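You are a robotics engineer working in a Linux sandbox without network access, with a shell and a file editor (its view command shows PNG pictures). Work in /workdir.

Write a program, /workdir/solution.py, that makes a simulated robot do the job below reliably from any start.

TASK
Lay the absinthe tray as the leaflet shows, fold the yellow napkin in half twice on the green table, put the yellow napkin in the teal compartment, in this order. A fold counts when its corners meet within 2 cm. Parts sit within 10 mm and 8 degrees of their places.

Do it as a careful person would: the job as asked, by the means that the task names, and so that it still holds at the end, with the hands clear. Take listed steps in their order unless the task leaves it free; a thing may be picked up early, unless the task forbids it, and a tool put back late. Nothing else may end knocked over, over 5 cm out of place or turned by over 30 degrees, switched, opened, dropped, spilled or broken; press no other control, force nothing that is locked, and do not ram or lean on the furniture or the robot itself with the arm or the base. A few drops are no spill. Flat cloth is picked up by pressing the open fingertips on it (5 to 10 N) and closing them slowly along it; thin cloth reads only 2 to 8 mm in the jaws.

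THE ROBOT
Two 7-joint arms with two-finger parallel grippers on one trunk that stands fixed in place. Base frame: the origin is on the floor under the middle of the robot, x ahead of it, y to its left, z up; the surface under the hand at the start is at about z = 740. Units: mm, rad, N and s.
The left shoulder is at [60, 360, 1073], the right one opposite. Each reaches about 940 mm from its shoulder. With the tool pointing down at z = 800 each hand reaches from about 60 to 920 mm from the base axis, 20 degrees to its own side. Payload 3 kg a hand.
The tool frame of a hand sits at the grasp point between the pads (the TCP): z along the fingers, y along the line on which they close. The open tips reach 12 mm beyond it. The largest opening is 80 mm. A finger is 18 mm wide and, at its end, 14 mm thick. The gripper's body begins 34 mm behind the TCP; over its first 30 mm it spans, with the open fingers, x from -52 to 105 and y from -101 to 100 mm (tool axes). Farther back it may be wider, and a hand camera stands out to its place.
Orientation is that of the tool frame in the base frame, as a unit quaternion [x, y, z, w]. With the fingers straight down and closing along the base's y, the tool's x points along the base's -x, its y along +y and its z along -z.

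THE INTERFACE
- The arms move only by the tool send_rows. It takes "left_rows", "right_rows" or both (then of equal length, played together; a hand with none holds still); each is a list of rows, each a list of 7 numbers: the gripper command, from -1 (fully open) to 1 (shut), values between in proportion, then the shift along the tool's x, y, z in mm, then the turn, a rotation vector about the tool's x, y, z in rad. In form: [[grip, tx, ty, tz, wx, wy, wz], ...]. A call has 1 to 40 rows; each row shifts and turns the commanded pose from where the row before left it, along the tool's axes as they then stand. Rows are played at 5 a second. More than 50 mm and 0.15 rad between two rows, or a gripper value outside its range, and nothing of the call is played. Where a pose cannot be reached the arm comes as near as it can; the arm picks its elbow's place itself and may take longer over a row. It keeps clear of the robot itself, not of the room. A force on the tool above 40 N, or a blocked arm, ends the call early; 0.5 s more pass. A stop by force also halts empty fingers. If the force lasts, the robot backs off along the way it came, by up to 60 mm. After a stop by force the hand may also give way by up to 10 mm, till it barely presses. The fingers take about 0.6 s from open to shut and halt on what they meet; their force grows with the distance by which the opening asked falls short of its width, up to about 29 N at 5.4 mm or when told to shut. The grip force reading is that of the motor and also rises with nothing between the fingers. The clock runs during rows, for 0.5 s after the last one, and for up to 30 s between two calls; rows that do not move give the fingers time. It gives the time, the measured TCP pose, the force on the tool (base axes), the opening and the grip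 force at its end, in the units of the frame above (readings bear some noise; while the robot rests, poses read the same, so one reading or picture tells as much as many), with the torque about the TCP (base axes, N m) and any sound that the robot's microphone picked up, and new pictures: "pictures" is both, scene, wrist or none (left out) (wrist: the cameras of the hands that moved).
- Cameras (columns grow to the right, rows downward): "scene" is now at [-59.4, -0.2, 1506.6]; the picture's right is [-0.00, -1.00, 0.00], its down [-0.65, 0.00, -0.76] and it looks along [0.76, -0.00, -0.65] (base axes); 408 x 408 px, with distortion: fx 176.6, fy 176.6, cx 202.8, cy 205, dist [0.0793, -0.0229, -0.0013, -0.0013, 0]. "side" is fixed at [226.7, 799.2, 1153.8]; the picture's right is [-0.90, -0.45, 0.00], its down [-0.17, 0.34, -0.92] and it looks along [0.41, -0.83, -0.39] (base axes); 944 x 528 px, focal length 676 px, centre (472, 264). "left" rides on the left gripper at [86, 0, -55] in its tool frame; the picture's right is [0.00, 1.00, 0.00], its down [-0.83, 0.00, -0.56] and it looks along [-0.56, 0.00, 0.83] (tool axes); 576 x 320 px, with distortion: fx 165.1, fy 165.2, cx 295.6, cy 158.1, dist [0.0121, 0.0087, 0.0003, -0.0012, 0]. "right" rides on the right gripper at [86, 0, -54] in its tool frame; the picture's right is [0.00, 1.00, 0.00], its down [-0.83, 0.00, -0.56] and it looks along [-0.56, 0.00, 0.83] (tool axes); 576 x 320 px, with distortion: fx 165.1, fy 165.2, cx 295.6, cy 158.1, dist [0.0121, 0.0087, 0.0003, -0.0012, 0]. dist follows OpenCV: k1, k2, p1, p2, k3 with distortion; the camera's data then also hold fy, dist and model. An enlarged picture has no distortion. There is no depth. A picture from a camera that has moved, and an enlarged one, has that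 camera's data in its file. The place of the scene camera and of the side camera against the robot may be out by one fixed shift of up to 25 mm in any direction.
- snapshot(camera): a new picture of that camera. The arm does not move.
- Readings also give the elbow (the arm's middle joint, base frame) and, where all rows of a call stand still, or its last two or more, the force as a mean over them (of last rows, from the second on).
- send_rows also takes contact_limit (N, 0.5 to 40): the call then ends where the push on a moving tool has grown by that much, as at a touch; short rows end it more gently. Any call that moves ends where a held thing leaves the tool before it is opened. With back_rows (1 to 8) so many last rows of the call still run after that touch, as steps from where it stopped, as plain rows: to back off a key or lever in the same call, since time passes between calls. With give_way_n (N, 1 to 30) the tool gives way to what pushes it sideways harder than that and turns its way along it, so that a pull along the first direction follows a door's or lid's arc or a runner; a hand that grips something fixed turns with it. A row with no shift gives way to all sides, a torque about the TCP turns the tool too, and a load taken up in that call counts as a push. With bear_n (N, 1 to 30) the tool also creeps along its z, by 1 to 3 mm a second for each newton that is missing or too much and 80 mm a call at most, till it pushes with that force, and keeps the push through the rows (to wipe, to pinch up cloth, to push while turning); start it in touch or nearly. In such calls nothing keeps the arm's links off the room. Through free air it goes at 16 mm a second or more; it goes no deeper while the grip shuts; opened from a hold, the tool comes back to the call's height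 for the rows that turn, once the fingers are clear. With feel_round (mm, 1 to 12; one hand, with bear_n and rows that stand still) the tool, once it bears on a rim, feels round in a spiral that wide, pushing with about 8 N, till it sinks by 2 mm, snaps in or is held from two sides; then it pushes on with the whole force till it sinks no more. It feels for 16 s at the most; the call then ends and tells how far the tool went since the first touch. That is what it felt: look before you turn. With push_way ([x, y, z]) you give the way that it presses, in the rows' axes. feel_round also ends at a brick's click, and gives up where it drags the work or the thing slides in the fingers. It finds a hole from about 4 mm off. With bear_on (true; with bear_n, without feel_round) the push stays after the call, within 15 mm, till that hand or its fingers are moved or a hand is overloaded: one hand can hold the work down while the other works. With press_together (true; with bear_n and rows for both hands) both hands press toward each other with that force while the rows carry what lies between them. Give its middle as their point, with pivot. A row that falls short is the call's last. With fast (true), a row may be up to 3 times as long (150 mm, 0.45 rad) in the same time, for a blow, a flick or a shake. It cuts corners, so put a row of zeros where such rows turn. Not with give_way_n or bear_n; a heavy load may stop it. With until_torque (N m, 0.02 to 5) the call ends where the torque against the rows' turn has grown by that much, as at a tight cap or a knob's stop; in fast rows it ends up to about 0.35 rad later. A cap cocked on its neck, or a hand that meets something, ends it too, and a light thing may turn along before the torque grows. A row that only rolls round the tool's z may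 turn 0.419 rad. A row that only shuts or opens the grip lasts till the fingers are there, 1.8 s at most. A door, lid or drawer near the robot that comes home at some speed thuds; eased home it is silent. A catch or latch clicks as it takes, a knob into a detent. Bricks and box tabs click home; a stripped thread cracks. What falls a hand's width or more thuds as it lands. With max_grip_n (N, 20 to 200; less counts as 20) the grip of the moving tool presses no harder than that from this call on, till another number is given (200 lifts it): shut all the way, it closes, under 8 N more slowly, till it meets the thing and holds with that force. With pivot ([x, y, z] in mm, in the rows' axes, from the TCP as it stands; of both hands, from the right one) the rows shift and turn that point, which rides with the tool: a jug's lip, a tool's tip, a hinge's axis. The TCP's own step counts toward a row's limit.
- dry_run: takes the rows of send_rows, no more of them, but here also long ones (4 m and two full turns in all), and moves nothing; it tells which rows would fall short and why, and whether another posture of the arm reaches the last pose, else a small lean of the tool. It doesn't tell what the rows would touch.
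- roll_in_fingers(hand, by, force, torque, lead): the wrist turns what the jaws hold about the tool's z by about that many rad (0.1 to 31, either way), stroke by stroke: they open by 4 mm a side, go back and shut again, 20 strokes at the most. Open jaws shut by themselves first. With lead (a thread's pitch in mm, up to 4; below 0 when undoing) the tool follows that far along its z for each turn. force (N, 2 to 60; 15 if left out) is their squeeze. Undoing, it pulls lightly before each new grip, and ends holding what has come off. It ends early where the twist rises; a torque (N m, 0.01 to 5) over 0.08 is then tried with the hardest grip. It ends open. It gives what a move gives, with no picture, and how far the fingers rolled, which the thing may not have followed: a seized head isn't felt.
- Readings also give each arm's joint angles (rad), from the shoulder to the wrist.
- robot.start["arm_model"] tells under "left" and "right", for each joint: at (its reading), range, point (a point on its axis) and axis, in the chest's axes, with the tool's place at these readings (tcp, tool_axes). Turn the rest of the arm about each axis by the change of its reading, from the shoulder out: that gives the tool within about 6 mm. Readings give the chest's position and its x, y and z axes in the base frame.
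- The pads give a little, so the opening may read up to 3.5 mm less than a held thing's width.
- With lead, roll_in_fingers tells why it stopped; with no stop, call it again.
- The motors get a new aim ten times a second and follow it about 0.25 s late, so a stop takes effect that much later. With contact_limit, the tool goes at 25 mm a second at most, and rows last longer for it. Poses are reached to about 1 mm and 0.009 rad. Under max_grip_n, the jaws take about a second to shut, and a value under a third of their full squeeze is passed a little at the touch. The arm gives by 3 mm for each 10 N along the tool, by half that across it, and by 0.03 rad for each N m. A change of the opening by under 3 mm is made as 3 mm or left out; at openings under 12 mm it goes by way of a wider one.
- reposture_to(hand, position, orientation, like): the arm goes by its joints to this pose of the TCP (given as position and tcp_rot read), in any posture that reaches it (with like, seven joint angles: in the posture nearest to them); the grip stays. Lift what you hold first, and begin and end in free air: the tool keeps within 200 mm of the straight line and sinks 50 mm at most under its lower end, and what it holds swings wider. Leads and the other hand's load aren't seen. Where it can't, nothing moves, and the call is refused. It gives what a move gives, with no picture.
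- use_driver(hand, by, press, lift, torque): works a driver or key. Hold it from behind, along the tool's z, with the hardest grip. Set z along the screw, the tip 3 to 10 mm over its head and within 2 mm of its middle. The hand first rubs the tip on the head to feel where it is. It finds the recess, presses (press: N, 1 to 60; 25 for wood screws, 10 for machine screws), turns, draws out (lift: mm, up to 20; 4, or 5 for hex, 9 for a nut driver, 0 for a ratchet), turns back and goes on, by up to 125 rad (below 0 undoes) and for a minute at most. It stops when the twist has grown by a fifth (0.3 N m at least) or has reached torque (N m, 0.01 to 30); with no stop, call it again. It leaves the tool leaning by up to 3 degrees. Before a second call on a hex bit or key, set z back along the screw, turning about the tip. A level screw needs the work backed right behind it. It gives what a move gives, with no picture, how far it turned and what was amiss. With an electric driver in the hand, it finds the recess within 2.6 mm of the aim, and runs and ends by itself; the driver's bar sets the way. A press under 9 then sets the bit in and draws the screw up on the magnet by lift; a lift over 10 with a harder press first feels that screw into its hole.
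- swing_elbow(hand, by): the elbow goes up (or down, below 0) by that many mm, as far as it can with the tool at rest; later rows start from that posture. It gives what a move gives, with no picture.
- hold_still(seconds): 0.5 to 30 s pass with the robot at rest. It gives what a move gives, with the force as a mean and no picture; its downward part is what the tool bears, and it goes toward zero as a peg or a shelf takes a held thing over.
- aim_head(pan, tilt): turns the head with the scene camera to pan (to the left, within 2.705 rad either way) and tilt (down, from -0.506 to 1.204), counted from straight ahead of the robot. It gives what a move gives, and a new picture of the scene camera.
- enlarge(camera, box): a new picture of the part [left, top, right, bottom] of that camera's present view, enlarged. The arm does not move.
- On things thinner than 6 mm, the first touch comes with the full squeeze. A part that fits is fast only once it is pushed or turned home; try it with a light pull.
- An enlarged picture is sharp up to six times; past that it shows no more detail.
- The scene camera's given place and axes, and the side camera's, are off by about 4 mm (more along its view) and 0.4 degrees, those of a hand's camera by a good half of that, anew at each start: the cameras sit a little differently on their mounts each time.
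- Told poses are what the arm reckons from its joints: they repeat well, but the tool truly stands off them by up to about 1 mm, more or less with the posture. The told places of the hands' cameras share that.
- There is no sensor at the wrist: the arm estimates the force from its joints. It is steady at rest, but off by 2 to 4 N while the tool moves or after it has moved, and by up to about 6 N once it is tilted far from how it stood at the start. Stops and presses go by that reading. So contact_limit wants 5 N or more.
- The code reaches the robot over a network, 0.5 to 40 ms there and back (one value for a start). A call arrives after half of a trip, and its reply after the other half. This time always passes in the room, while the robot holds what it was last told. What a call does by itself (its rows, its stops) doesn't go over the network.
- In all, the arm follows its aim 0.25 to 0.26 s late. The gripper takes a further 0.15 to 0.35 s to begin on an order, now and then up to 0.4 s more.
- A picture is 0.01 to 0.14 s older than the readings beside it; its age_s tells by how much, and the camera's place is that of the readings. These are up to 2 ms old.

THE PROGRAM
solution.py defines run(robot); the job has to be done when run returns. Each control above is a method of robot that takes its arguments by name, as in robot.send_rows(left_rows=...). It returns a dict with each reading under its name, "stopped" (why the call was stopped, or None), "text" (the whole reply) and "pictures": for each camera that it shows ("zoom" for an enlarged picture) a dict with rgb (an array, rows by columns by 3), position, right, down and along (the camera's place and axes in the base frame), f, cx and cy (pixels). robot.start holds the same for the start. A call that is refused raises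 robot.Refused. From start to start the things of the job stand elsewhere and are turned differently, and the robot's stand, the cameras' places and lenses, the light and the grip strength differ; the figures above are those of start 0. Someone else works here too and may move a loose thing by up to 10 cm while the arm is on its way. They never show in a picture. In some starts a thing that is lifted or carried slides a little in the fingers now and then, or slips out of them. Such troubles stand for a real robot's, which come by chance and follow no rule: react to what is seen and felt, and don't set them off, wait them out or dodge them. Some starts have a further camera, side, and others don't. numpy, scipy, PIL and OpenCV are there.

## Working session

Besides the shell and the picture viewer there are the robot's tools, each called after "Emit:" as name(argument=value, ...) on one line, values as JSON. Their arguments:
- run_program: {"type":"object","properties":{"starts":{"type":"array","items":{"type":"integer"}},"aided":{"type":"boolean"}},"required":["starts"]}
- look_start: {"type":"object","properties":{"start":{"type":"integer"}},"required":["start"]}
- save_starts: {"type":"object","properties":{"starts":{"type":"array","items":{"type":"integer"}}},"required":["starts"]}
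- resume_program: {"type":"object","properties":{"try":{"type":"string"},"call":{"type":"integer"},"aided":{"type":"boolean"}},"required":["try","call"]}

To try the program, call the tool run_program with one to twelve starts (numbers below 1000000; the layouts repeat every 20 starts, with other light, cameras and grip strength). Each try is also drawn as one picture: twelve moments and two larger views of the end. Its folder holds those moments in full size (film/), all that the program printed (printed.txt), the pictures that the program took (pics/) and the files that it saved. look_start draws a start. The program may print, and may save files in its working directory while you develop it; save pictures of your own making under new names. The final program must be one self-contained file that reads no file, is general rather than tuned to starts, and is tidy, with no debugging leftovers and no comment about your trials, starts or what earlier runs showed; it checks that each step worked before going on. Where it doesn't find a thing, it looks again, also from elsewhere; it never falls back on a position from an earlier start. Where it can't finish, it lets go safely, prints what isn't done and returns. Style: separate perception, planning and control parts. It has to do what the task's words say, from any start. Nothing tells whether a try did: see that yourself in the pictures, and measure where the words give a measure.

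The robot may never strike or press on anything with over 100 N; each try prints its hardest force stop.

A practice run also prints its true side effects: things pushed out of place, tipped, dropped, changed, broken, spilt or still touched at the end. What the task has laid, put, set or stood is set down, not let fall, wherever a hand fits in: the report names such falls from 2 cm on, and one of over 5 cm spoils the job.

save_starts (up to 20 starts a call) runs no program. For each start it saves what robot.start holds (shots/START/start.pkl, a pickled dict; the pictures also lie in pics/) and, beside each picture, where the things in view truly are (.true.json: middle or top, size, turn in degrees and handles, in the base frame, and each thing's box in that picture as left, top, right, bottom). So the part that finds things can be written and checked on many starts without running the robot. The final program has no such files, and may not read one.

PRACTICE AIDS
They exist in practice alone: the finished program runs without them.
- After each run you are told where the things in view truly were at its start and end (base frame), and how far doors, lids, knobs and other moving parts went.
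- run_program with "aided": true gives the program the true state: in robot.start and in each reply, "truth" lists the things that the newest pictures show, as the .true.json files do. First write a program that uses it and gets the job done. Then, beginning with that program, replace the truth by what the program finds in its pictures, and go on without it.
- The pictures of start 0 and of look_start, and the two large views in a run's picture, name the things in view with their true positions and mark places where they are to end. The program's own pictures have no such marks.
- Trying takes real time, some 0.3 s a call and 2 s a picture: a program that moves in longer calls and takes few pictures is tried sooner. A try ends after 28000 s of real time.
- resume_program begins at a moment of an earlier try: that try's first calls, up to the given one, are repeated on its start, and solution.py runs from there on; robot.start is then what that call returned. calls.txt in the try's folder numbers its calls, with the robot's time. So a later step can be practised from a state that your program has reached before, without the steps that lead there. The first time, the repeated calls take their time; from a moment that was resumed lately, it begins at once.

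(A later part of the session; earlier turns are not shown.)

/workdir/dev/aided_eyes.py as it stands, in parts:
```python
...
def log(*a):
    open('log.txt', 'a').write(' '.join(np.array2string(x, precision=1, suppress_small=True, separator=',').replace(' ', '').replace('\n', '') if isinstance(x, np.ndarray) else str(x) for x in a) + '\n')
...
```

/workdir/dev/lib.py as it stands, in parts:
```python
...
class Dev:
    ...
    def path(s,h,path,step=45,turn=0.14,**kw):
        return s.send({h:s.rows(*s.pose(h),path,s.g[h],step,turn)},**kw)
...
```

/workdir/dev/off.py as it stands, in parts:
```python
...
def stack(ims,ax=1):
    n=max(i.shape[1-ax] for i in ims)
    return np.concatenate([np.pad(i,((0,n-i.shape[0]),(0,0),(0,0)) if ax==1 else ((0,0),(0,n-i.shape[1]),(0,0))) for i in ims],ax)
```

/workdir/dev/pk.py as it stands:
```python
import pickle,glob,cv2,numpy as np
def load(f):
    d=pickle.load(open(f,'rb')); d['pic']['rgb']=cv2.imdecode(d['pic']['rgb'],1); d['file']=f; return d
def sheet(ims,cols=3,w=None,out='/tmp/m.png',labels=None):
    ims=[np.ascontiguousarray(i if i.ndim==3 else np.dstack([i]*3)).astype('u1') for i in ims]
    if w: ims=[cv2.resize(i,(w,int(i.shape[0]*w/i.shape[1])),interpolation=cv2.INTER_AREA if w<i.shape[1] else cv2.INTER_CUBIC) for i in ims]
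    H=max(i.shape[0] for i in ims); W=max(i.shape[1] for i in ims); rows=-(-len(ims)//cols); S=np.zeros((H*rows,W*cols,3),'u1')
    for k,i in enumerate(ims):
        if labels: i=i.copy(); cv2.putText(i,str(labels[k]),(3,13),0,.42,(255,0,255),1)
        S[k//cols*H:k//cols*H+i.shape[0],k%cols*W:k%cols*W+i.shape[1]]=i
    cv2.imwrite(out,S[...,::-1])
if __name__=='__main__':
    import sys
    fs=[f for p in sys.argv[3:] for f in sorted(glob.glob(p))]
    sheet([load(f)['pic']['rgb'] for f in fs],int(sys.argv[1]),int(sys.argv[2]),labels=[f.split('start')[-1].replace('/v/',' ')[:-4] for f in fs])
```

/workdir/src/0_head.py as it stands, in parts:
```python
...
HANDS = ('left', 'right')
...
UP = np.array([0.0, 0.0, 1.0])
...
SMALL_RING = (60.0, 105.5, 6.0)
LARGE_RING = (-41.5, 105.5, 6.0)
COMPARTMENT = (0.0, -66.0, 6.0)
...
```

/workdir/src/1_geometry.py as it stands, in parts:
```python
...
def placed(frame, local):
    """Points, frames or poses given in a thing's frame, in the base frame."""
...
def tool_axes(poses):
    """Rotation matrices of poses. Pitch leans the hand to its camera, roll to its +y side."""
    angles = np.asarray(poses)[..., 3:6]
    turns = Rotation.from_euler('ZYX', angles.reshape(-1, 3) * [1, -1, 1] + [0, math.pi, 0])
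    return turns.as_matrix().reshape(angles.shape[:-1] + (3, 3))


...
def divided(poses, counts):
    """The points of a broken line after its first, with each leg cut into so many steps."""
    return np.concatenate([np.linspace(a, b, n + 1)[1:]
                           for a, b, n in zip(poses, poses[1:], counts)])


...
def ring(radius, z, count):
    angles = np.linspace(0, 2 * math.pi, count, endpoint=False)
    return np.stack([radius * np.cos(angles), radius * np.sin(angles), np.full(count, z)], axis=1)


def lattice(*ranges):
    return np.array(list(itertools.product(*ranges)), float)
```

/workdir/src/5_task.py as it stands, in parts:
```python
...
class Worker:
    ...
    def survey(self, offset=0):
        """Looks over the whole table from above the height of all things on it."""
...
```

View /tmp/m.png

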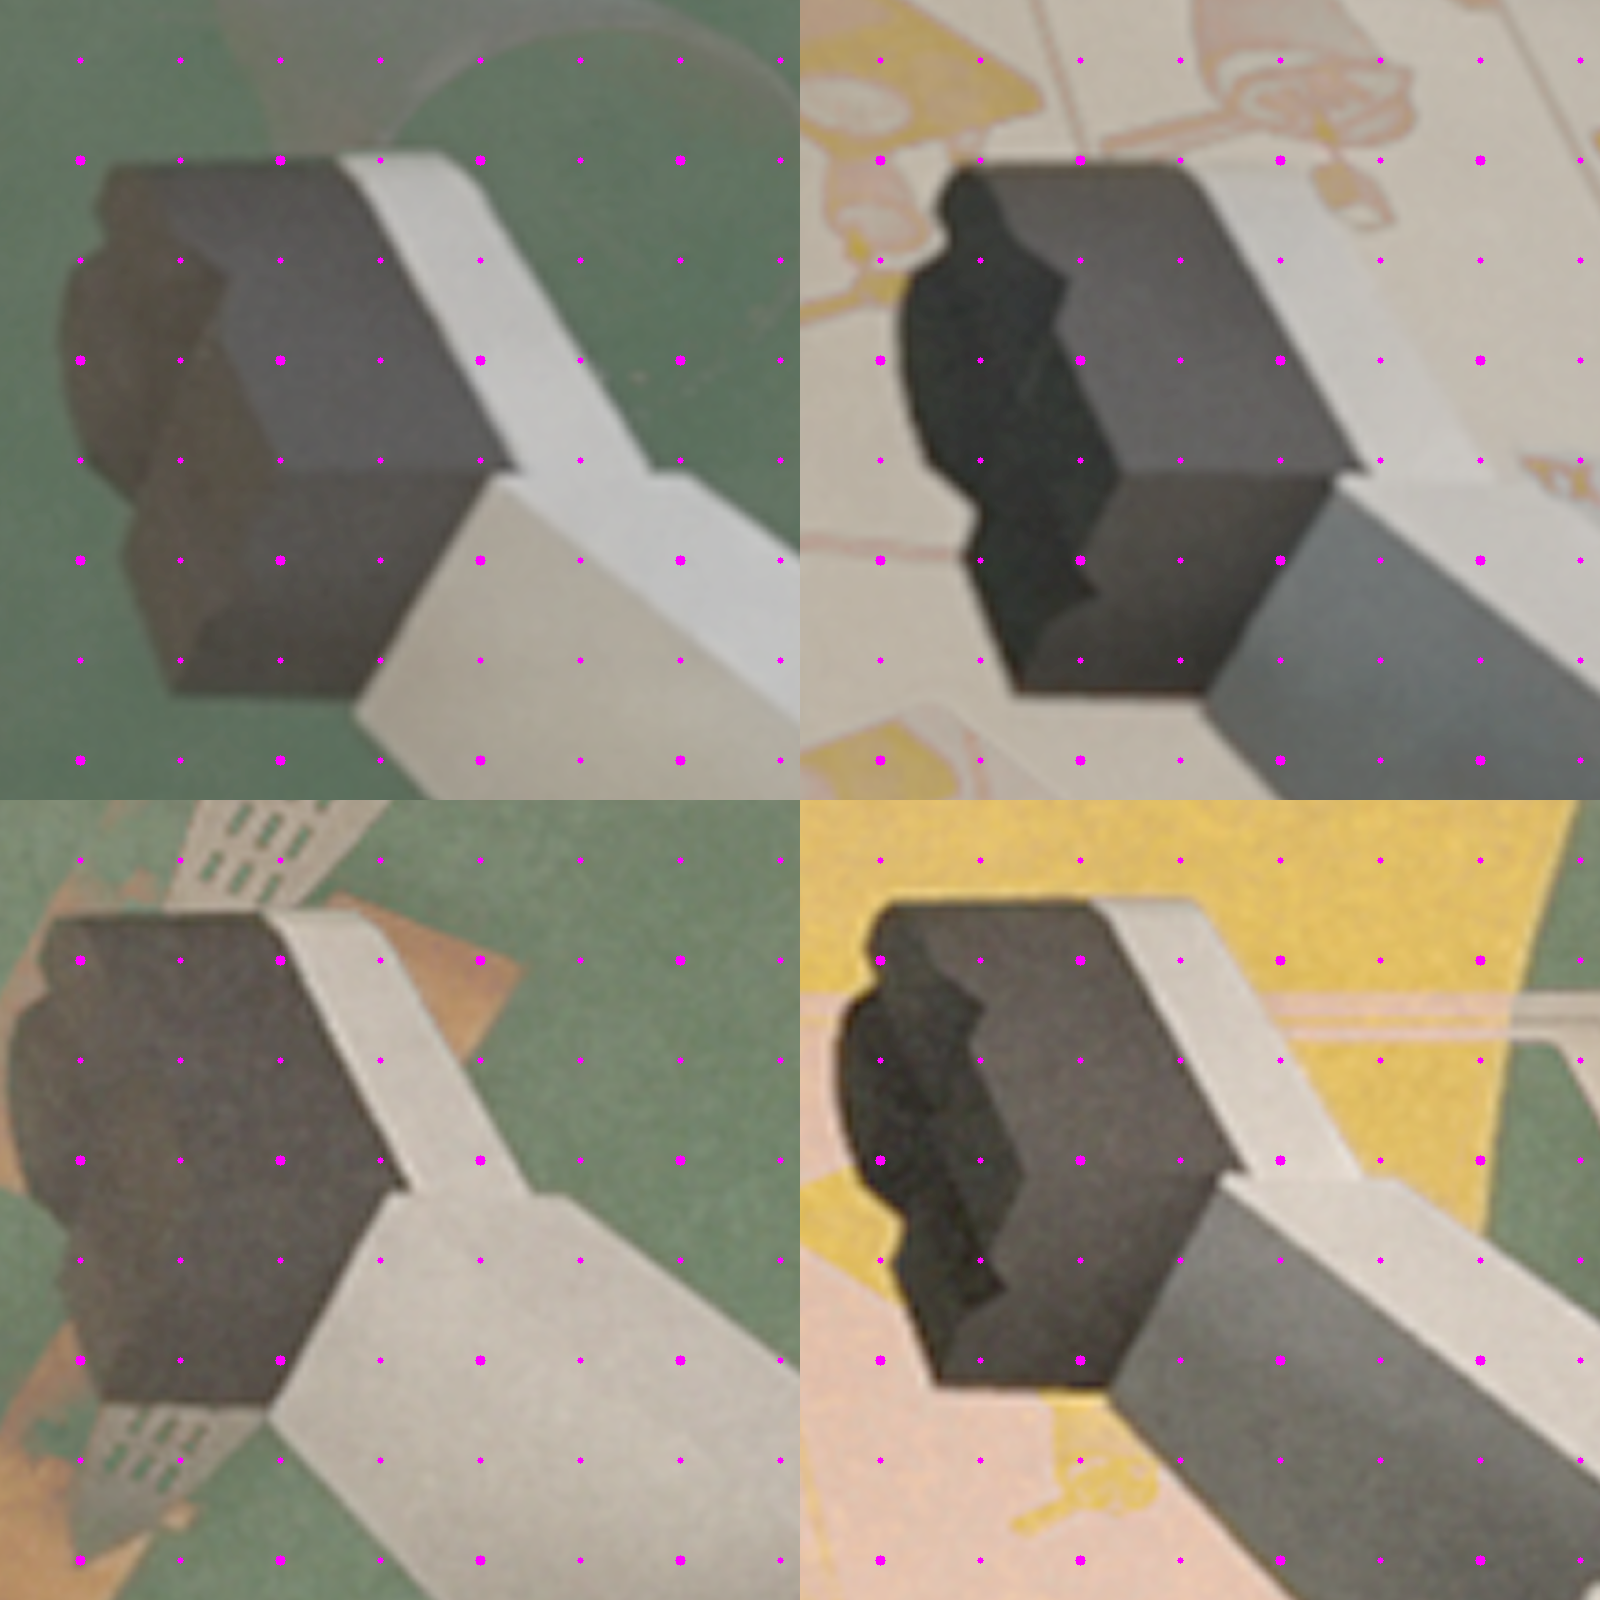

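View /tmp/n.png

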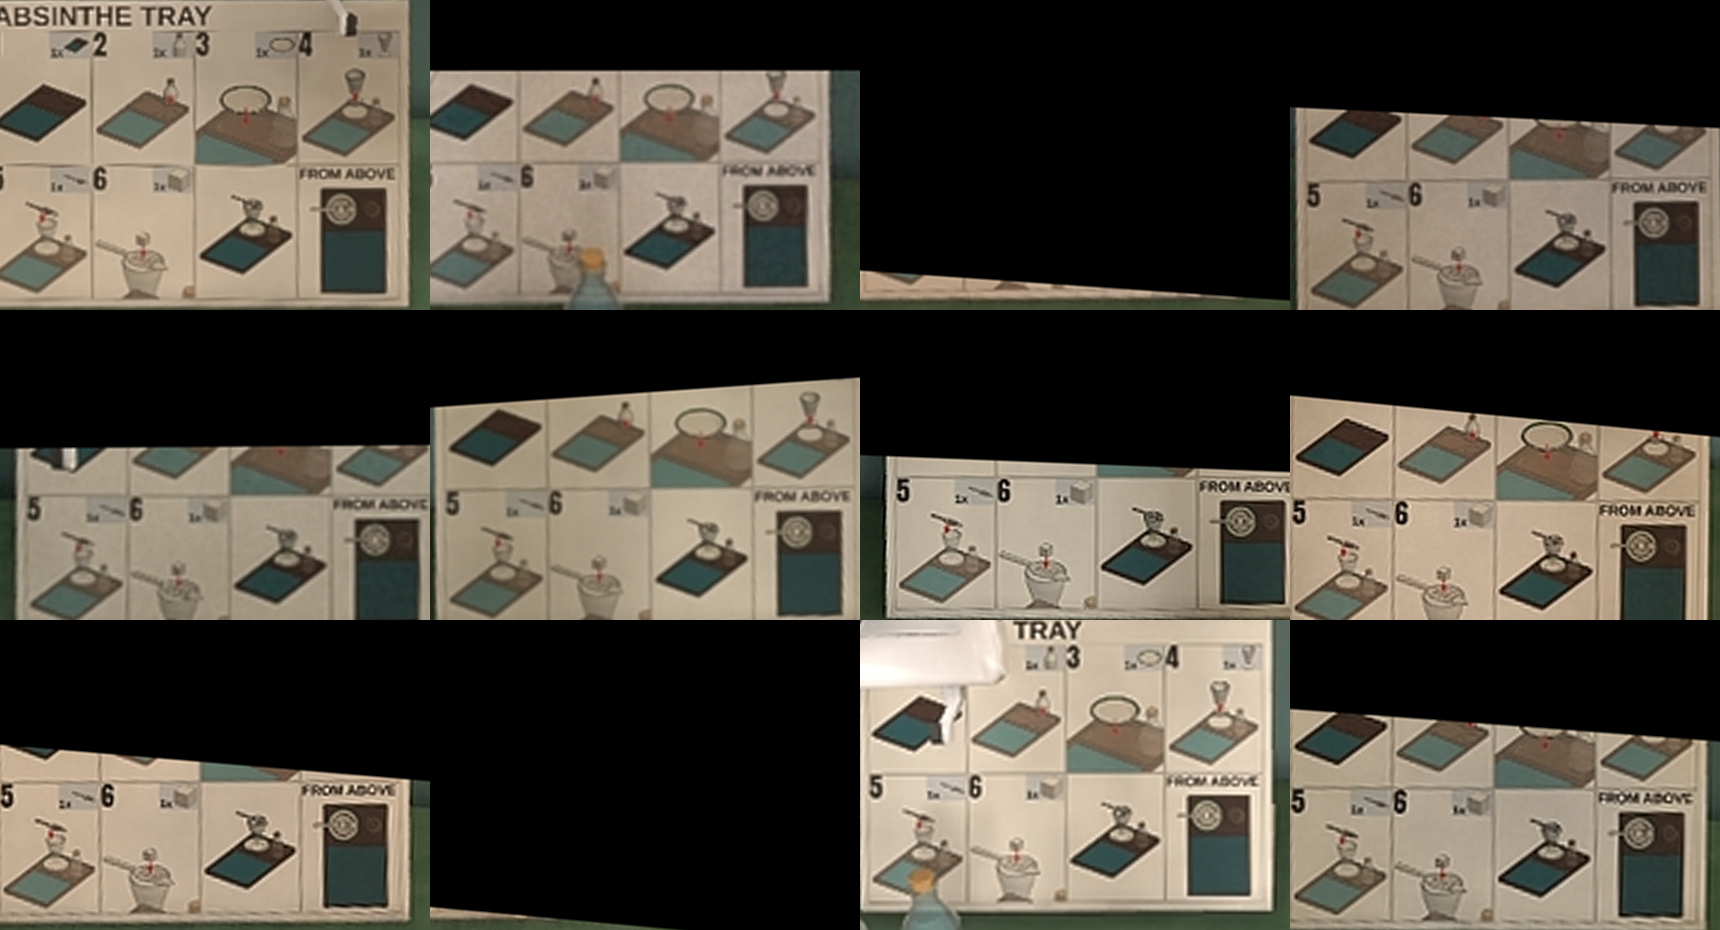

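```bash
cd /workdir && cat > src/2_perception.py <<'E'

# ======================================================================== perception

Outline = namedtuple('Outline', 'z points colour weight', defaults=(None, 1))
Match = namedtuple('Match', 'fit frame')

# Tints are log(red / green), log(blue / green) and log(green), counted from those of the table.
COLOURS = {
    'green': ((0, 0, -0.1), (0.2, 0.2, 1.2)),
    'yellow': ((0.47, -0.95, 0.3), (0.3, 0.55, 1.3)),
    'white': ((0.28, 0.17, 0.9), (0.2, 0.2, 0.7)),
    'paper': ((0.28, 0.13, 0.6), (0.2, 0.2, 0.7)),
    'wood': ((0.56, -0.19, 0.2), (0.22, 0.22, 0.9)),
    'teal': ((-0.42, 0.33, 0), (0.3, 0.25, 1)),
}


def circle(radius, x=0, y=0):
    return (ring(radius, 0, 36)[[*range(36), 0], :2] + [x, y]).tolist()


def mirrored(half):
    """A closed outline from its half at positive y, given with x falling."""
    return [*half, *[(x, -y) for x, y in reversed(half)], half[0]]


def box(length, width, x=0, y=0):
    return np.add(mirrored([(length, width), (-length, width)]), [x, y]).tolist()


# What a camera above sees of each thing: level outlines, counterclockwise round their colour.
MODELS = {
    'table': [Outline(0, [(0, 400), (0, -400)], 'green')],
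    'leaflet': [Outline(0, [(0, 210), (0, -210)], 'paper'),
                Outline(9, [(12, 210), (0, 210)], 'paper', 0.5),
                Outline(9, [(0, -210), (12, -210)], 'paper', 0.5)],
    'tray': [Outline(6, box(100, 99, *COMPARTMENT[:2]), 'teal'), Outline(22, box(107, 172)),
             Outline(6, circle(58.5, *LARGE_RING[:2])), Outline(6, circle(31, *SMALL_RING[:2]))],
    'rest': [Outline(6, box(120, 25), 'wood')],
    'carafe': [Outline(108, circle(12.5), 'wood', 2), Outline(50, circle(27)),
               Outline(4, circle(27))],
    'saucer': [Outline(17, circle(50), 'white'), Outline(18, circle(55))],
    'glass': [Outline(127, circle(36.5), None, 2), Outline(95, circle(28)), Outline(65, circle(19)),
              Outline(2, circle(30))],
    'spoon': [Outline(2, mirrored([(73, 0), (55, 11), (16, 19), (10, 19), (3, 16), (-13, 5),
                                   (-73, 5.5), (-77, 2)]))],
    'cube': [Outline(16, box(8, 8), 'white')],
}
PAD_CORNER = (9.0, 50.0, -6.5)  # of an open finger, where it is nearest to the camera
PAD_EDGES = [(-13, -7.4), (0, 0), (0, -1.5), (10, -7.3)]  # as seen from 100 mm


class Patch:
    """A level grid of square cells; its rows run along x and its columns along y."""

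    def __init__(self, centre, reach, cell):
        self.half = np.ceil(np.broadcast_to(reach, 2) / cell).astype(int)
        self.origin, self.cell = np.asarray(centre)[:3] - [*self.half * cell, 0], cell
        self.size = tuple((2 * self.half[::-1] + 1).tolist())

    def points(self, rows, columns):
        return self.origin + self.cell * np.stack([rows, columns, 0 * rows], axis=-1)


class View:
    """A picture without distortion, and the camera that took it."""

    def __init__(self, picture, place, axes):
        self.rgb, self.place, self.axes = picture['rgb'], np.asarray(place, float), axes
        f, cx, cy = picture['f'], picture['cx'] - 0.5, picture['cy'] - 0.5
        self.lens = np.array([[f, 0, cx], [0, f, cy], [0, 0, 1]])
        red, green, blue = np.log(self.rgb.astype('f4') + 6).transpose(2, 0, 1)
        self.tints = np.dstack([red - green, blue - green, green])
        self.clear = np.ones(self.rgb.shape[:2], 'f4')

    def pixels(self, points):
        seen = (points - self.place) @ self.axes.T @ self.lens.T
        return seen[..., :2] / np.maximum(seen[..., 2:], 1)

    def rays(self, pixels):
        pixels = np.concatenate([pixels, np.ones_like(pixels[..., :1])], axis=-1)
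        return pixels @ np.linalg.inv(self.lens).T @ self.axes

    def hide(self, points):
        """Leaves out what lies behind the hull of the points."""
        hull = cv2.convexHull(np.clip(self.pixels(points), -1e4, 1e4).astype('i4'))
        cv2.fillConvexPoly(self.clear, hull, 0)

    def table_tint(self):
        red, blue, _ = self.tints.transpose(2, 0, 1)
        return self.tints[(red < -0.08) & (red > -0.45) & (blue < -0.15) & (blue > -0.6)]

    def plan(self, image, patch):
        """An image of this view laid onto a patch, and where the view covers it."""
        cells = np.column_stack([(0, patch.cell, 0), (patch.cell, 0, 0), patch.origin - self.place])
        mapping = self.lens @ self.axes @ cells
        flags = cv2.INTER_LINEAR | cv2.WARP_INVERSE_MAP
        return (cv2.warpPerspective(image, mapping, patch.size, None, flags, cv2.BORDER_REPLICATE),
                cv2.warpPerspective(self.clear, mapping, patch.size, None, flags))

    def likeness(self, colour, tints=None):
        middle, spread = np.float32(COLOURS[colour])
        apart = ((self.tints if tints is None else tints) - middle) / spread
        return np.clip(2 - 1.5 * np.sqrt(np.einsum('ijk,ijk->ij', apart, apart)), 0, 1)

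    def evidence(self, patch, colour):
        """Per cell: the doubled direction of any edge there, however faint, and the colour."""
        distance = abs(self.place[2] - patch.origin[2])
        fine = int(np.clip(round(patch.cell * self.lens[0, 0] / distance / 1.3), 1, 4))
        middle = patch.points(*patch.half)
        finer = Patch(middle, (patch.half * fine + fine // 2 - 0.01) * patch.cell / fine,
                      patch.cell / fine)
        tints, clear = self.plan(cv2.GaussianBlur(self.tints, (0, 0), 0.7), finer)
        dx, dy = (cv2.Sobel(tints, -1, *order, scale=1 / 8) for order in ((0, 1), (1, 0)))
        xx, yy, xy = (np.einsum('ijk,ijk->ij', a, b) for a, b in ((dx, dx), (dy, dy), (dx, dy)))
        layers = np.dstack([xx - yy, 2 * xy, xx + yy, clear])
        layers = cv2.GaussianBlur(cv2.resize(layers, patch.size, interpolation=cv2.INTER_AREA),
                                  (0, 0), 0.7)
        clear = (layers[..., 3:] > 0.95).astype('f4')
        if not clear.any():
            return 0, clear
        edges = layers[..., :2] / (layers[..., 2:3] + 4 * np.median(layers[..., 2:3][clear > 0]))
        shade = (cv2.resize(self.likeness(colour, tints), patch.size, interpolation=cv2.INTER_AREA)
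                 if colour else 0 * clear)
        return np.dstack([edges, shade]) * clear, clear


def template(outline, yaw, cell, half):
    """The evidence that an outline should leave, as weights per cell."""
    corners = np.array(outline.points, float) / cell
    counts = np.ceil(2 * np.linalg.norm(np.diff(corners, axis=0), axis=1)).astype(int)
    line = np.vstack([corners[0], divided(corners, counts)])
    points = (line[1:] + line[:-1]) @ [0.5, 0.5j] * np.exp(1j * yaw) + half * (1 + 1j)
    outward = -1j * np.diff(line, axis=0) @ [1, 1j] * np.exp(1j * yaw)
    share = np.abs(outward) / np.abs(outward).sum()
    outward /= np.abs(outward)
    band = outward * max(1.5, 2.5 / cell)
    weights = np.zeros((2 * half + 1, 2 * half + 1, 3), 'f4')
    marks = [(0, points, (outward ** 2).real), (1, points, (outward ** 2).imag)]
    if outline.colour:
        marks += [(2, points - band, 1), (2, points + band, -1)]
    for layer, at, value in marks:
        np.add.at(weights, (np.rint(at.real).astype(int), np.rint(at.imag).astype(int), layer),
                  value * share * outline.weight)
    return weights


def search(model, views, frame, reach, turns, cell):
    """Where near a frame, and in which of the turns from it, a model fits the views best."""
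    layers, yaws = [], frame[3] + np.asarray(turns, float)
    reach = np.ceil(np.broadcast_to(reach, 2) / cell)
    for outline in model:
        half = int((np.linalg.norm(outline.points, axis=1).max() + 3) / cell) + 3
        patch = Patch(frame[:3] + UP * outline.z, (reach + half - 0.01) * cell, cell)
        found, cover = map(sum, zip(*(view.evidence(patch, outline.colour) for view in views)))
        layers.append((outline, half, np.zeros(3, 'f4') + found / np.maximum(cover, 1)))
    fits = np.array([sum(cv2.matchTemplate(found, template(outline, yaw, cell, half), cv2.TM_CCORR)
                         for outline, half, found in layers) for yaw in yaws])
    fits /= sum(outline.weight * (2 if outline.colour else 1) for outline in model)
    peak = np.array(np.unravel_index(fits.argmax(), fits.shape))
    low = np.maximum(peak - 2, 0)
    near = fits[tuple(slice(a, b + 3) for a, b in zip(low, peak))]
    turn, *cells = low + ndimage.center_of_mass(np.maximum(near - fits.max() * 0.9, 1e-9))
    return Match(float(fits.max()), np.array([*frame[:2] + (cells - reach) * cell, frame[2],
                                              np.interp(turn, range(len(yaws)), yaws)]))


class Camera:
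    """A hand's camera. Its mount is a little off, so it is measured against the fingers."""

    def __init__(self, robot, arms, hand):
        self.robot, self.arms, self.hand = robot, arms, hand
        self.whole, self.tint = robot.start['pictures'][hand], None
        pose = arms.pose(hand)
        self.place = (self.whole['position'] - pose[:3]) @ tool_axes(pose)
        self.axes = picture_axes(self.whole) @ tool_axes(pose)

    def calibrate(self, pictures):
        """Takes pictures in which the open fingers stand before changing ground."""
        views = [View(picture, 100 * UP, np.array([[0, 1, 0], [1, 0, 0], -UP]))
                 for picture in pictures]
        self.tint = np.median(np.concatenate([view.table_tint() for view in views]), axis=0)
        ends = []
        for side in (1, -1):
            model = [Outline(0, np.multiply(PAD_EDGES, (1, side)))]
            down, right = search(model, views, np.array([44, 60 * side, 0, 0]), 9, [0], 0.4).frame[:2]
            ends.append(np.array([right, down, 100]))
        middle = (ends[0] + ends[1]) * PAD_CORNER[1] / (ends[0][0] - ends[1][0])
        self.ends = ends
        self.place = np.multiply(PAD_CORNER, (1, 0, 1)) - middle @ self.axes

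    def view(self, picture, pose, opening):
        axes = tool_axes(pose)
        view = View(picture, pose[:3] + axes @ self.place, self.axes @ axes.T)
        view.tints -= self.tint
        half = opening / 2
        for side in (1, -1):
            for part in ((half - 1, half + 15, 13), (half - 1, half + 15, -8)), \
                        ((half + 7, half + 17, -5), (half + 14, half + 34, -36)):
                corners = [(x, y * side, z) for x in (-12, 12) for *ys, z in part for y in ys]
                view.hide(pose[:3] + corners @ axes.T)
        view.hide(pose[:3] + lattice((-300, 22), (-104, 104), (-32,)) @ axes.T)
        grid = np.dstack(np.meshgrid(*map(np.arange, view.clear.shape[::-1]))).astype('f4')
        view.clear *= view.rays(grid)[..., 2] < -0.1
        return view


def picture_axes(picture):
    return np.array([picture['right'], picture['down'], picture['along']])
E
cat > dev/pv.py <<'E'
import sys,os; os.environ['OMP_NUM_THREADS']='1'; sys.path[:0]=['/workdir','/workdir/dev']
import time
from pk import *
for f_ in ('0_head','1_geometry','2_perception'): exec(compile(open(f'/workdir/src/{f_}.py').read(),f_,'exec'))
np.set_printoptions(precision=2,suppress=True,linewidth=200)
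class NS: pass
def camera(D,h):
    E=[d for d in D if d['hand']==h and d['tag']=='survey'][:3]; c=Camera.__new__(Camera); p=E[0]['pic']; R=tool_axes(E[0]['pose'])
    c.told=c.place=(p['position']-E[0]['pose'][:3])@R; c.axes=picture_axes(p)@R; c.hand=h; c.calibrate([d['pic'] for d in E]); return c
def run_of(r,pat='*'):
    S=[load(f) for f in sorted(glob.glob(r+'/v/*survey.pkl'))[:8]]; C={h:camera(S,h) for h in HANDS}
    D=[load(f) for f in sorted(glob.glob(r+'/v/%s.pkl'%pat))]
    for d in D:
        if d['hand'] in C: d['view']=C[d['hand']].view(d['pic'],d['pose'],d['opening'])
    return C,D
RUNS=sorted(glob.glob('/workdir/runs/059*'))
E
python3 - <<'E'
import sys; sys.path[:0]=['/workdir/dev']
from pv import *
O=[];ims=[]
for r in RUNS:
    t=time.time(); C,D=run_of(r,'00[08]*')
    for h,c in C.items(): print(r[-3:],h,c.place-c.told,c.ends,c.tint,'%.1f'%(time.time()-t)); O.append(c.place-c.told)
    ims+=[d['view'].rgb*(.5+.5*d['view'].clear[...,None]) for d in D]
print(np.mean(O,0),np.std(O,0)); C,D=run_of(RUNS[0],'0[456]*hover*'); ims=ims[:4]+[d['view'].rgb*(.5+.5*d['view'].clear[...,None]) for d in D]; sheet(ims[:9],3)
E
```

```text
241 left [ 4.15 -1.71 -9.03] [array([ 56.34,  39.12, 100.  ]), array([-52.54,  39.1 , 100.  ])] [-0.17 -0.26  4.56] 0.1
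241 right [0.6  1.22 1.01] [array([ 58.29,  44.94, 100.  ]), array([-62.41,  44.76, 100.  ])] [-0.17 -0.29  4.48] 0.1
242 left [ 0.31 -0.21 -3.48] [array([ 57.82,  41.98, 100.  ]), array([-58.84,  41.71, 100.  ])] [-0.19 -0.23  4.52] 0.1
242 right [ 3.62 -1.13 -2.99] [array([ 57.77,  42.51, 100.  ]), array([-56.54,  42.74, 100.  ])] [-0.17 -0.31  4.51] 0.1
243 left [ 1.34 -1.07 -4.9 ] [array([ 57.4 ,  40.49, 100.  ]), array([-57.14,  40.36, 100.  ])] [-0.26 -0.24  4.44] 0.1
243 right [-0.8   0.72 -0.86] [array([ 58.26,  41.76, 100.  ]), array([-61.35,  42.01, 100.  ])] [-0.14 -0.32  4.62] 0.1
245 left [-1.87  2.18  2.77] [array([ 62.09,  45.55, 100.  ]), array([-64.49,  45.52, 100.  ])] [-0.22 -0.25  4.26] 0.1
245 right [ 0.02 -0.82 -1.39] [array([ 60.49,  42.58, 100.  ]), array([-58.23,  42.37, 100.  ])] [-0.2  -0.29  4.41] 0.1
246 left [ 1.28  1.5  -3.52] [array([ 57.06,  41.65, 100.  ]), array([-58.83,  40.75, 100.  ])] [-0.16 -0.29  4.48] 0.1
246 right [ 2.19  0.53 -2.77] [array([ 57.41,  42.78, 100.  ]), array([-57.85,  42.88, 100.  ])] [-0.18 -0.27  4.7 ] 0.1
247 left [ 1.69  2.23 -0.26] [array([ 58.26,  44.87, 100.  ]), array([-60.78,  44.92, 100.  ])] [-0.15 -0.33  4.23] 0.1
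247 right [-0.41 -2.74 -0.4 ] [array([ 63.43,  42.79, 100.  ]), array([-56.59,  42.72, 100.  ])] [-0.13 -0.37  4.38] 0.1
249 left [ 2.27  1.87 -4.16] [array([ 55.3 ,  40.03, 100.  ]), array([-59.97,  40.36, 100.  ])] [-0.16 -0.34  4.29] 0.1
249 right [-0.36 -1.41  3.35] [array([ 64.82,  46.62, 100.  ]), array([-59.92,  46.46, 100.  ])] [-0.15 -0.37  4.33] 0.1
250 left [-1.21  0.98 -1.67] [array([ 60.  ,  42.74, 100.  ]), array([-60.  ,  42.48, 100.  ])] [-0.15 -0.34  4.42] 0.1
250 right [-2.56  0.71  1.84] [array([ 61.34,  44.06, 100.  ]), array([-63.25,  44.26, 100.  ])] [-0.16 -0.34  4.54] 0.1
251 left [ 4.34 -1.42 -2.21] [array([ 58.58,  45.22, 100.  ]), array([-56.44,  44.97, 100.  ])] [-0.17 -0.28  4.6 ] 0.1
251 right [ 0.74  2.32 -1.05] [array([ 56.28,  42.79, 100.  ]), array([-61.84,  42.85, 100.  ])] [-0.14 -0.32  4.58] 0.1
252 left [ 1.23 -0.56 -1.38] [array([ 59.36,  43.98, 100.  ]), array([-59.66,  43.75, 100.  ])] [-0.15 -0.3   4.56] 0.1
252 right [ 3.13  1.59 -2.38] [array([ 55.83,  43.47, 100.  ]), array([-59.85,  42.89, 100.  ])] [-0.16 -0.3   4.53] 0.1
257 left [-2.29 -1.74 -3.79] [array([ 60.  ,  40.08, 100.  ]), array([-58.72,  40.05, 100.  ])] [-0.2  -0.29  4.51] 0.1
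257 right [1.11 2.68 1.15] [array([ 57.15,  44.67, 100.  ]), array([-64.22,  45.36, 100.  ])] [-0.19 -0.29  4.48] 0.1
259 left [1.71 0.55 0.78] [array([ 60.28,  47.18, 100.  ]), array([-60.14,  46.79, 100.  ])] [-0.18 -0.3   4.48] 0.1
259 right [ 2.11 -0.44 -3.01] [array([ 58.26,  42.23, 100.  ]), array([-57.03,  42.01, 100.  ])] [-0.14 -0.36  4.68] 0.1
[ 0.93  0.24 -1.6 ] [1.86 1.5  2.67]
```

View /tmp/m.png

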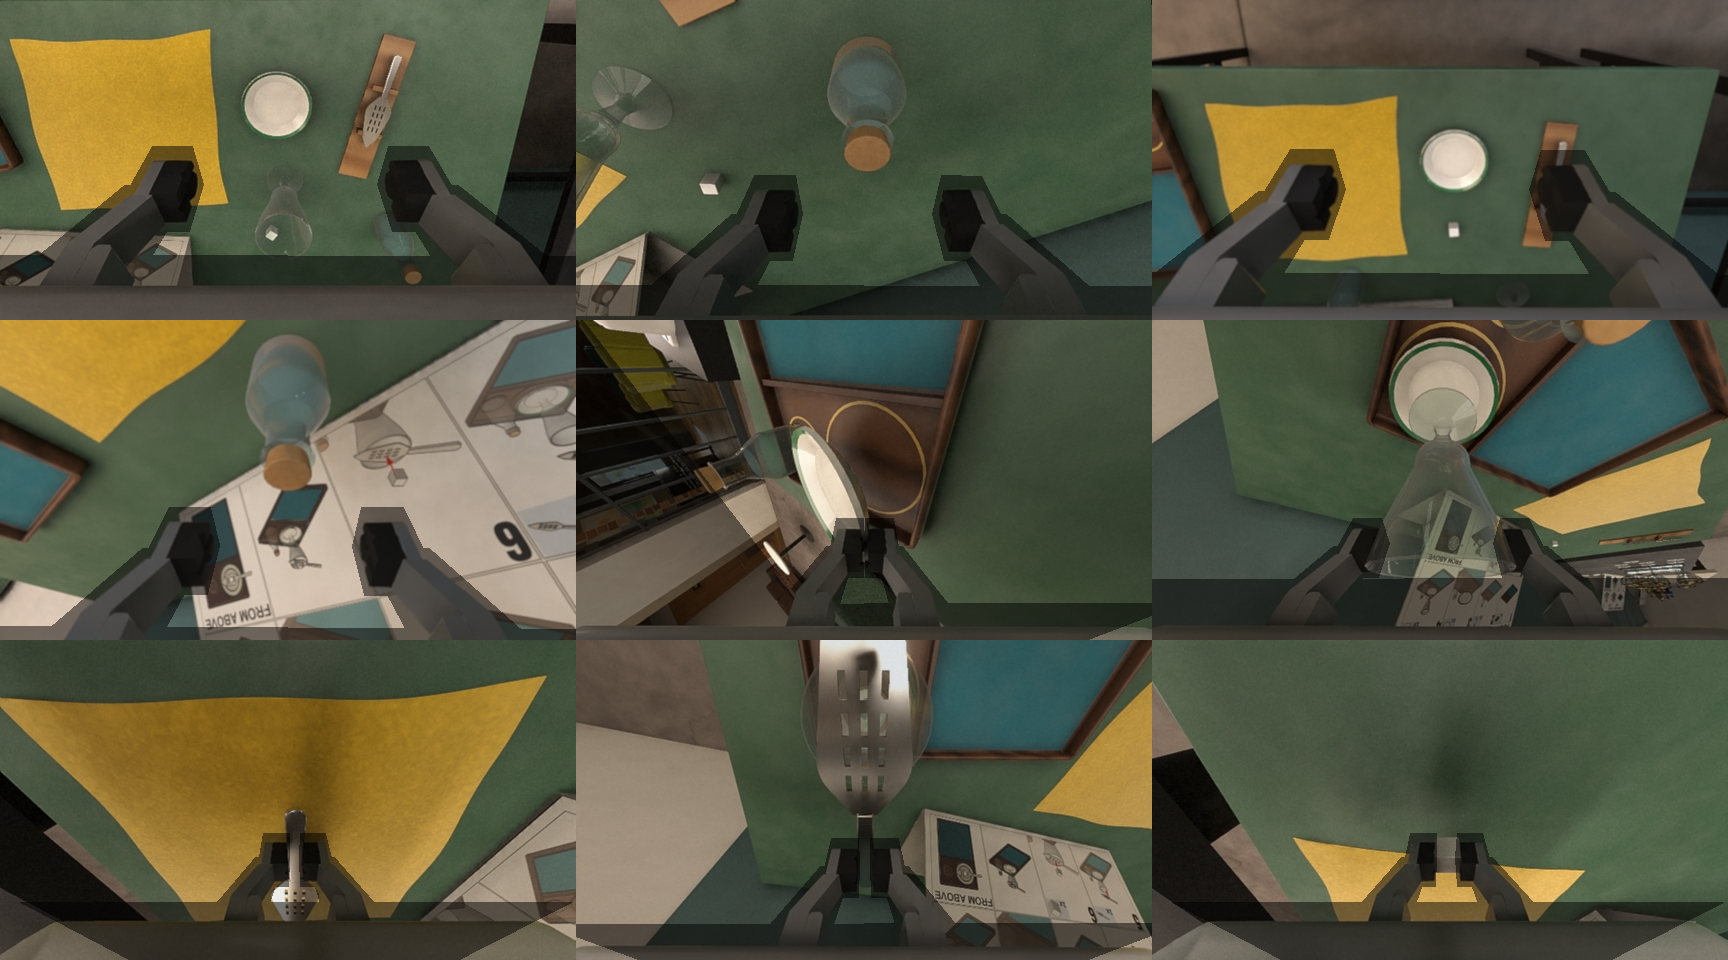

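```bash
cd /workdir && sed -i 's/PAD_CORNER = (9.0, 50.0, -6.5)/PAD_CORNER = (8.1, 50.0, -4.9)/; s/lattice((-300, 22), (-104, 104), (-32,))/lattice((-900, 16), (-900, 900), (-35,))/' src/2_perception.py && python3 - <<'E'
import sys; sys.path[:0]=['/workdir/dev']
from pv import *
H={n:[] for n in ('carafe','saucer','glass')}
Z=np.arange(0,134,2)
for r in RUNS:
    C,D=run_of(r,'*find*')
    for d in D:
        n=d['name']
        if n not in H or n not in d['seen'] or d['truth'][n][2]>742: continue
        fr=d['truth'][n]; M=[]
        for z in Z:
            if n=='saucer' and z>30: M.append(np.zeros(130)); continue
            p=Patch(fr[:3]+UP*z,65,.5); e,c=d['view'].evidence(p,None); I,J=np.indices(e.shape[:2]); w=(I-p.half[0])+1j*(J-p.half[1])+1e-9; u=(w/abs(w))**2
            s=e[...,0]*u.real+e[...,1]*u.imag; k=np.rint(abs(w)).astype(int).ravel(); M.append((np.bincount(k,s.ravel())/np.bincount(k))[:130])
        H[n].append(M)
import matplotlib
E
python3 -c "import matplotlib; print(matplotlib.__version__)"
```

```text
Traceback (most recent call last):
  File "<stdin>", line 16, in <module>
ModuleNotFoundError: No module named 'matplotlib'
Traceback (most recent call last):
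  File "<string>", line 1, in <module>
    import matplotlib; print(matplotlib.__version__)
    ^^^^^^^^^^^^^^^^^
ModuleNotFoundError: No module named 'matplotlib'
```

```bash
cd /workdir && cat > dev/prof.py <<'E'
import sys; sys.path[:0]=['/workdir/dev']
from pv import *
H={n:[] for n in ('carafe','saucer','glass')}
Z=np.arange(0,134,1)
for r in RUNS:
    C,D=run_of(r,'*find*')
    for d in D:
        n=d['name']
        if n not in H or n not in d['seen'] or d['truth'][n][2]>742: continue
        fr=d['truth'][n]; M=[]
        for z in Z:
            if n=='saucer' and z>30: M.append(np.zeros(130)); continue
            p=Patch(fr[:3]+UP*z,65,.5); e,c=d['view'].evidence(p,None); I,J=np.indices(e.shape[:2]); w=(I-p.half[0])+1j*(J-p.half[1])+1e-9; u=(w/abs(w))**2
            s=e[...,0]*u.real+e[...,1]*u.imag; k=np.rint(abs(w)).astype(int).ravel(); M.append((np.bincount(k,s.ravel())/np.bincount(k))[:130])
        H[n].append(M)
ims=[]
for n,M in H.items():
    M=np.mean(M,0); im=cv2.applyColorMap(cv2.resize(np.clip(M/M.max()*255,0,255).astype('u1'),None,fx=4,fy=8,interpolation=cv2.INTER_NEAREST),cv2.COLORMAP_JET)[...,::-1].copy()
    for r in range(0,65,5):
        for z in range(0,134,10): cv2.circle(im,(r*8+2,z*8+4),2 if r%10 else 3,(255,255,255),-1)
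    ims.append(im[::-1]); print(n,M.max(),[(z,M[z].argmax()/2,round(M[z].max(),2)) for z in range(0,134,4 if n!='saucer' else 2) if M[z].max()>.1])
sheet(ims,3)
E
python3 dev/prof.py | sed 's/np.float64//g'
```

```text
carafe 0.7758236243477299 [(0, (26.5), (0.47)), (4, (27.0), (0.44)), (8, (28.0), (0.45)), (12, (28.5), (0.44)), (16, (29.0), (0.4)), (20, (29.0), (0.35)), (24, (25.5), (0.33)), (28, (27.5), (0.35)), (32, (28.0), (0.38)), (36, (28.0), (0.4)), (40, (28.0), (0.41)), (44, (28.0), (0.43)), (48, (27.0), (0.48)), (52, (26.5), (0.46)), (56, (26.0), (0.34)), (60, (27.0), (0.19)), (64, (29.0), (0.12)), (68, (16.5), (0.12)), (72, (32.0), (0.1)), (80, (12.5), (0.15)), (84, (13.5), (0.14)), (88, (9.5), (0.18)), (92, (11.0), (0.32)), (96, (10.0), (0.44)), (100, (14.0), (0.52)), (104, (13.0), (0.63)), (108, (11.5), (0.78)), (112, (11.0), (0.38)), (116, (7.5), (0.17))]
saucer 0.8985187651732092 [(0, (55.0), (0.43)), (2, (56.0), (0.47)), (4, (57.0), (0.54)), (6, (56.0), (0.62)), (8, (55.0), (0.68)), (10, (53.5), (0.77)), (12, (53.0), (0.82)), (14, (51.0), (0.88)), (16, (50.0), (0.85)), (18, (54.0), (0.87)), (20, (52.5), (0.82)), (22, (51.5), (0.65)), (24, (51.5), (0.55)), (26, (52.0), (0.42)), (28, (46.5), (0.37)), (30, (45.5), (0.33))]
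glass 0.6412658944737908 [(0, (32.5), (0.28)), (4, (32.0), (0.29)), (8, (32.0), (0.26)), (12, (32.5), (0.2)), (16, (33.5), (0.17)), (20, (34.5), (0.12)), (24, (13.0), (0.17)), (28, (14.0), (0.2)), (32, (15.5), (0.19)), (36, (17.0), (0.25)), (40, (18.0), (0.29)), (44, (19.0), (0.37)), (48, (20.0), (0.42)), (52, (20.5), (0.3)), (56, (16.5), (0.26)), (60, (14.5), (0.24)), (64, (14.0), (0.19)), (68, (0.0), (0.14)), (72, (0.0), (0.26)), (76, (26.5), (0.13)), (80, (27.5), (0.13)), (84, (28.5), (0.14)), (88, (30.0), (0.16)), (92, (31.0), (0.18)), (96, (32.0), (0.21)), (100, (33.0), (0.24)), (104, (34.0), (0.25)), (108, (35.0), (0.28)), (112, (36.0), (0.27)), (116, (36.5), (0.3)), (120, (37.5), (0.38)), (124, (37.5), (0.56)), (128, (36.0), (0.64)), (132, (35.5), (0.39))]
```

View /tmp/m.png

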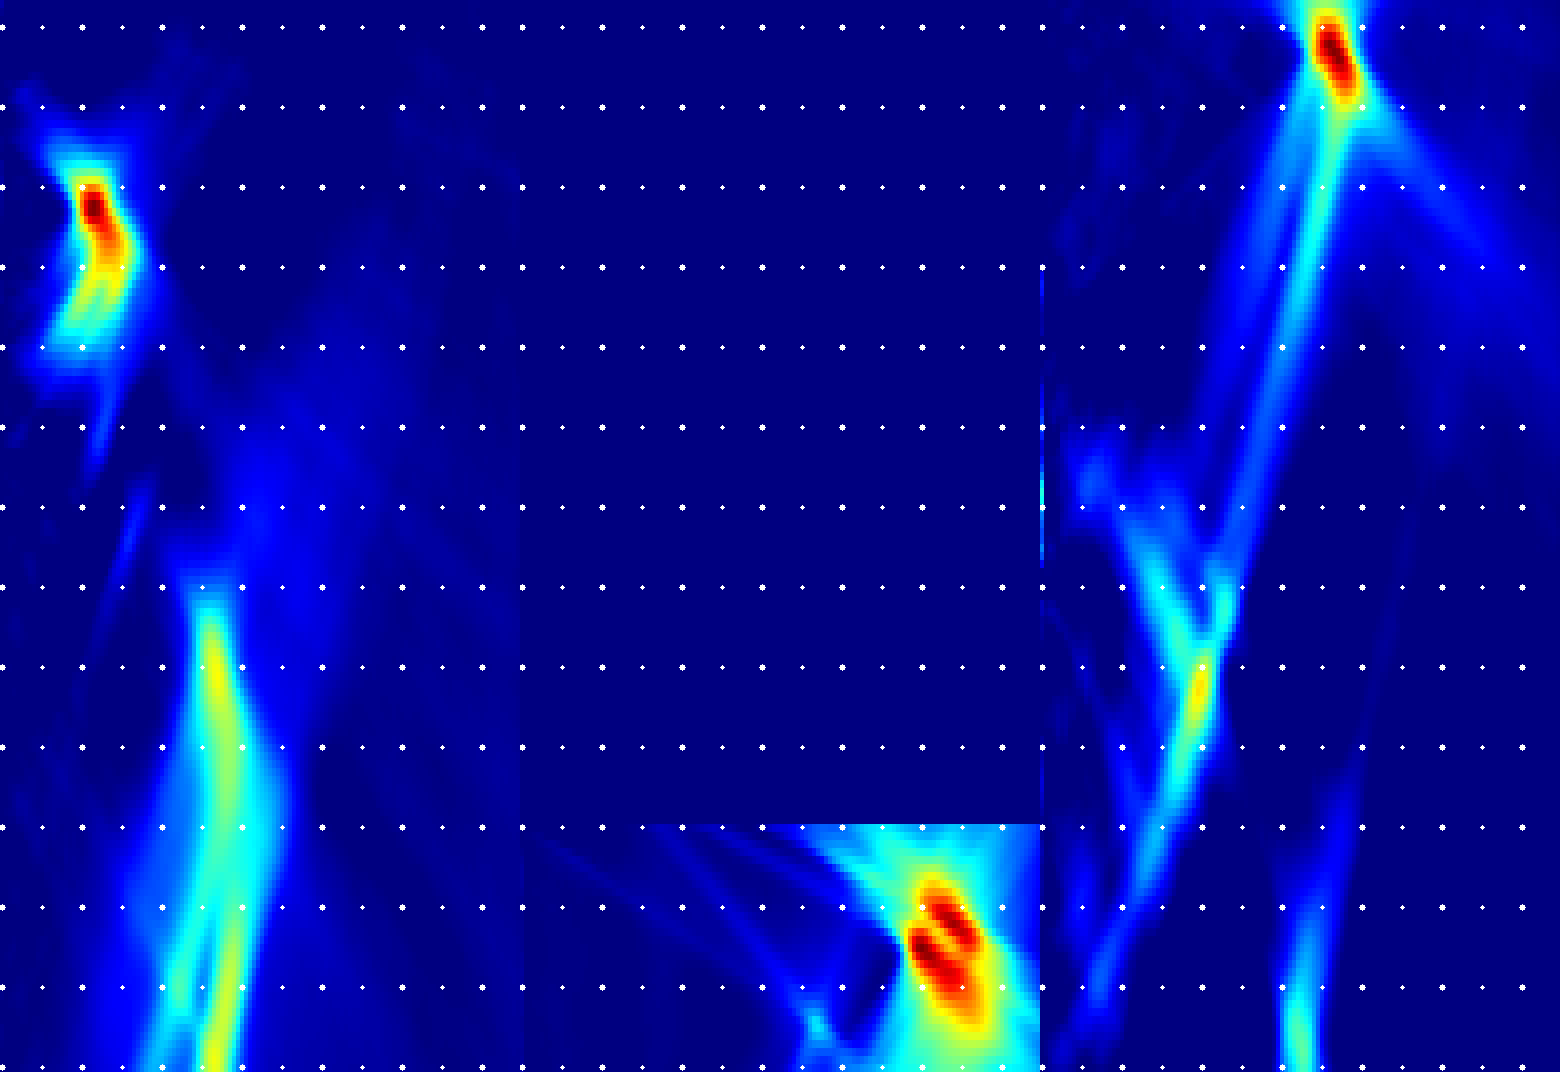

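```bash
cd /workdir && cat >> dev/pv.py <<'E'
def ortho(v,fr,z,hx,hy,s):
    X,Y=np.meshgrid(np.arange(-hx,hx+s/2,s),np.arange(hy,-hy-s/2,-s)); m=v.pixels(placed(fr,np.dstack([X,Y,X*0+z]))).astype('f4')
    return cv2.remap(v.rgb,m,None,cv2.INTER_CUBIC).astype('f4'),cv2.remap(v.clear,m,None,cv2.INTER_LINEAR)[...,None]
def mean_ortho(L,z,hx,hy,s,step=10):
    A=[ortho(v,fr,z,hx,hy,s) for v,fr in L]; im=np.clip(1.5*sum(a*c for a,c in A)/(sum(c for a,c in A)+1e-6),0,255).astype('u1')
    for x in np.arange(-(hx//step)*step,hx+1,step):
        for y in np.arange(-(hy//step)*step,hy+1,step): cv2.circle(im,(int(round((x+hx)/s)),int(round((hy-y)/s))),1 if x and y else 2,(255,0,255),-1)
    return im
E
python3 - <<'E'
import sys; sys.path[:0]=['/workdir/dev']
from pv import *
D=[d for r in RUNS for d in run_of(r,'*[yef]')[1]+run_of(r,'*find*')[1] if 'view' in d]
L=lambda n,c:[(d['view'],d['truth'][n]) for d in D if n in d['seen'] and c(d)]
sp=L('spoon',lambda d:d['tag']=='find_spoon' and 750<d['truth']['spoon'][2]<765 and d['span']==150)
sp2=L('spoon',lambda d:d['tag']=='find_spoon' and d['truth']['spoon'][2]<750)
ims=[mean_ortho(sp,2,90,25,.125),mean_ortho(sp2,2,90,25,.125),mean_ortho(L('rest',lambda d:d['tag'] in('survey','find_spoon') and d.get('span')!=150),6,144,40,.2)]
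sheet(ims,1)
tr=L('tray',lambda d:d['tag']=='survey'); sheet([mean_ortho(tr,z,130,190,.35) for z in (6,22)],2,out='/tmp/n.png')
E
```

```text
bash: 12809 Killed                     python3 - <<'E'
import sys; sys.path[:0]=['/workdir/dev']
from pv import *
D=[d for r in RUNS for d in run_of(r,'*[yef]')[1]+run_of(r,'*find*')[1] if 'view' in d]
L=lambda n,c:[(d['view'],d['truth'][n]) for d in D if n in d['seen'] and c(d)]
sp=L('spoon',lambda d:d['tag']=='find_spoon' and 750<d['truth']['spoon'][2]<765 and d['span']==150)
sp2=L('spoon',lambda d:d['tag']=='find_spoon' and d['truth']['spoon'][2]<750)
ims=[mean_ortho(sp,2,90,25,.125),mean_ortho(sp2,2,90,25,.125),mean_ortho(L('rest',lambda d:d['tag'] in('survey','find_spoon') and d.get('span')!=150),6,144,40,.2)]
sheet(ims,1)
tr=L('tray',lambda d:d['tag']=='survey'); sheet([mean_ortho(tr,z,130,190,.35) for z in (6,22)],2,out='/tmp/n.png')
E
```

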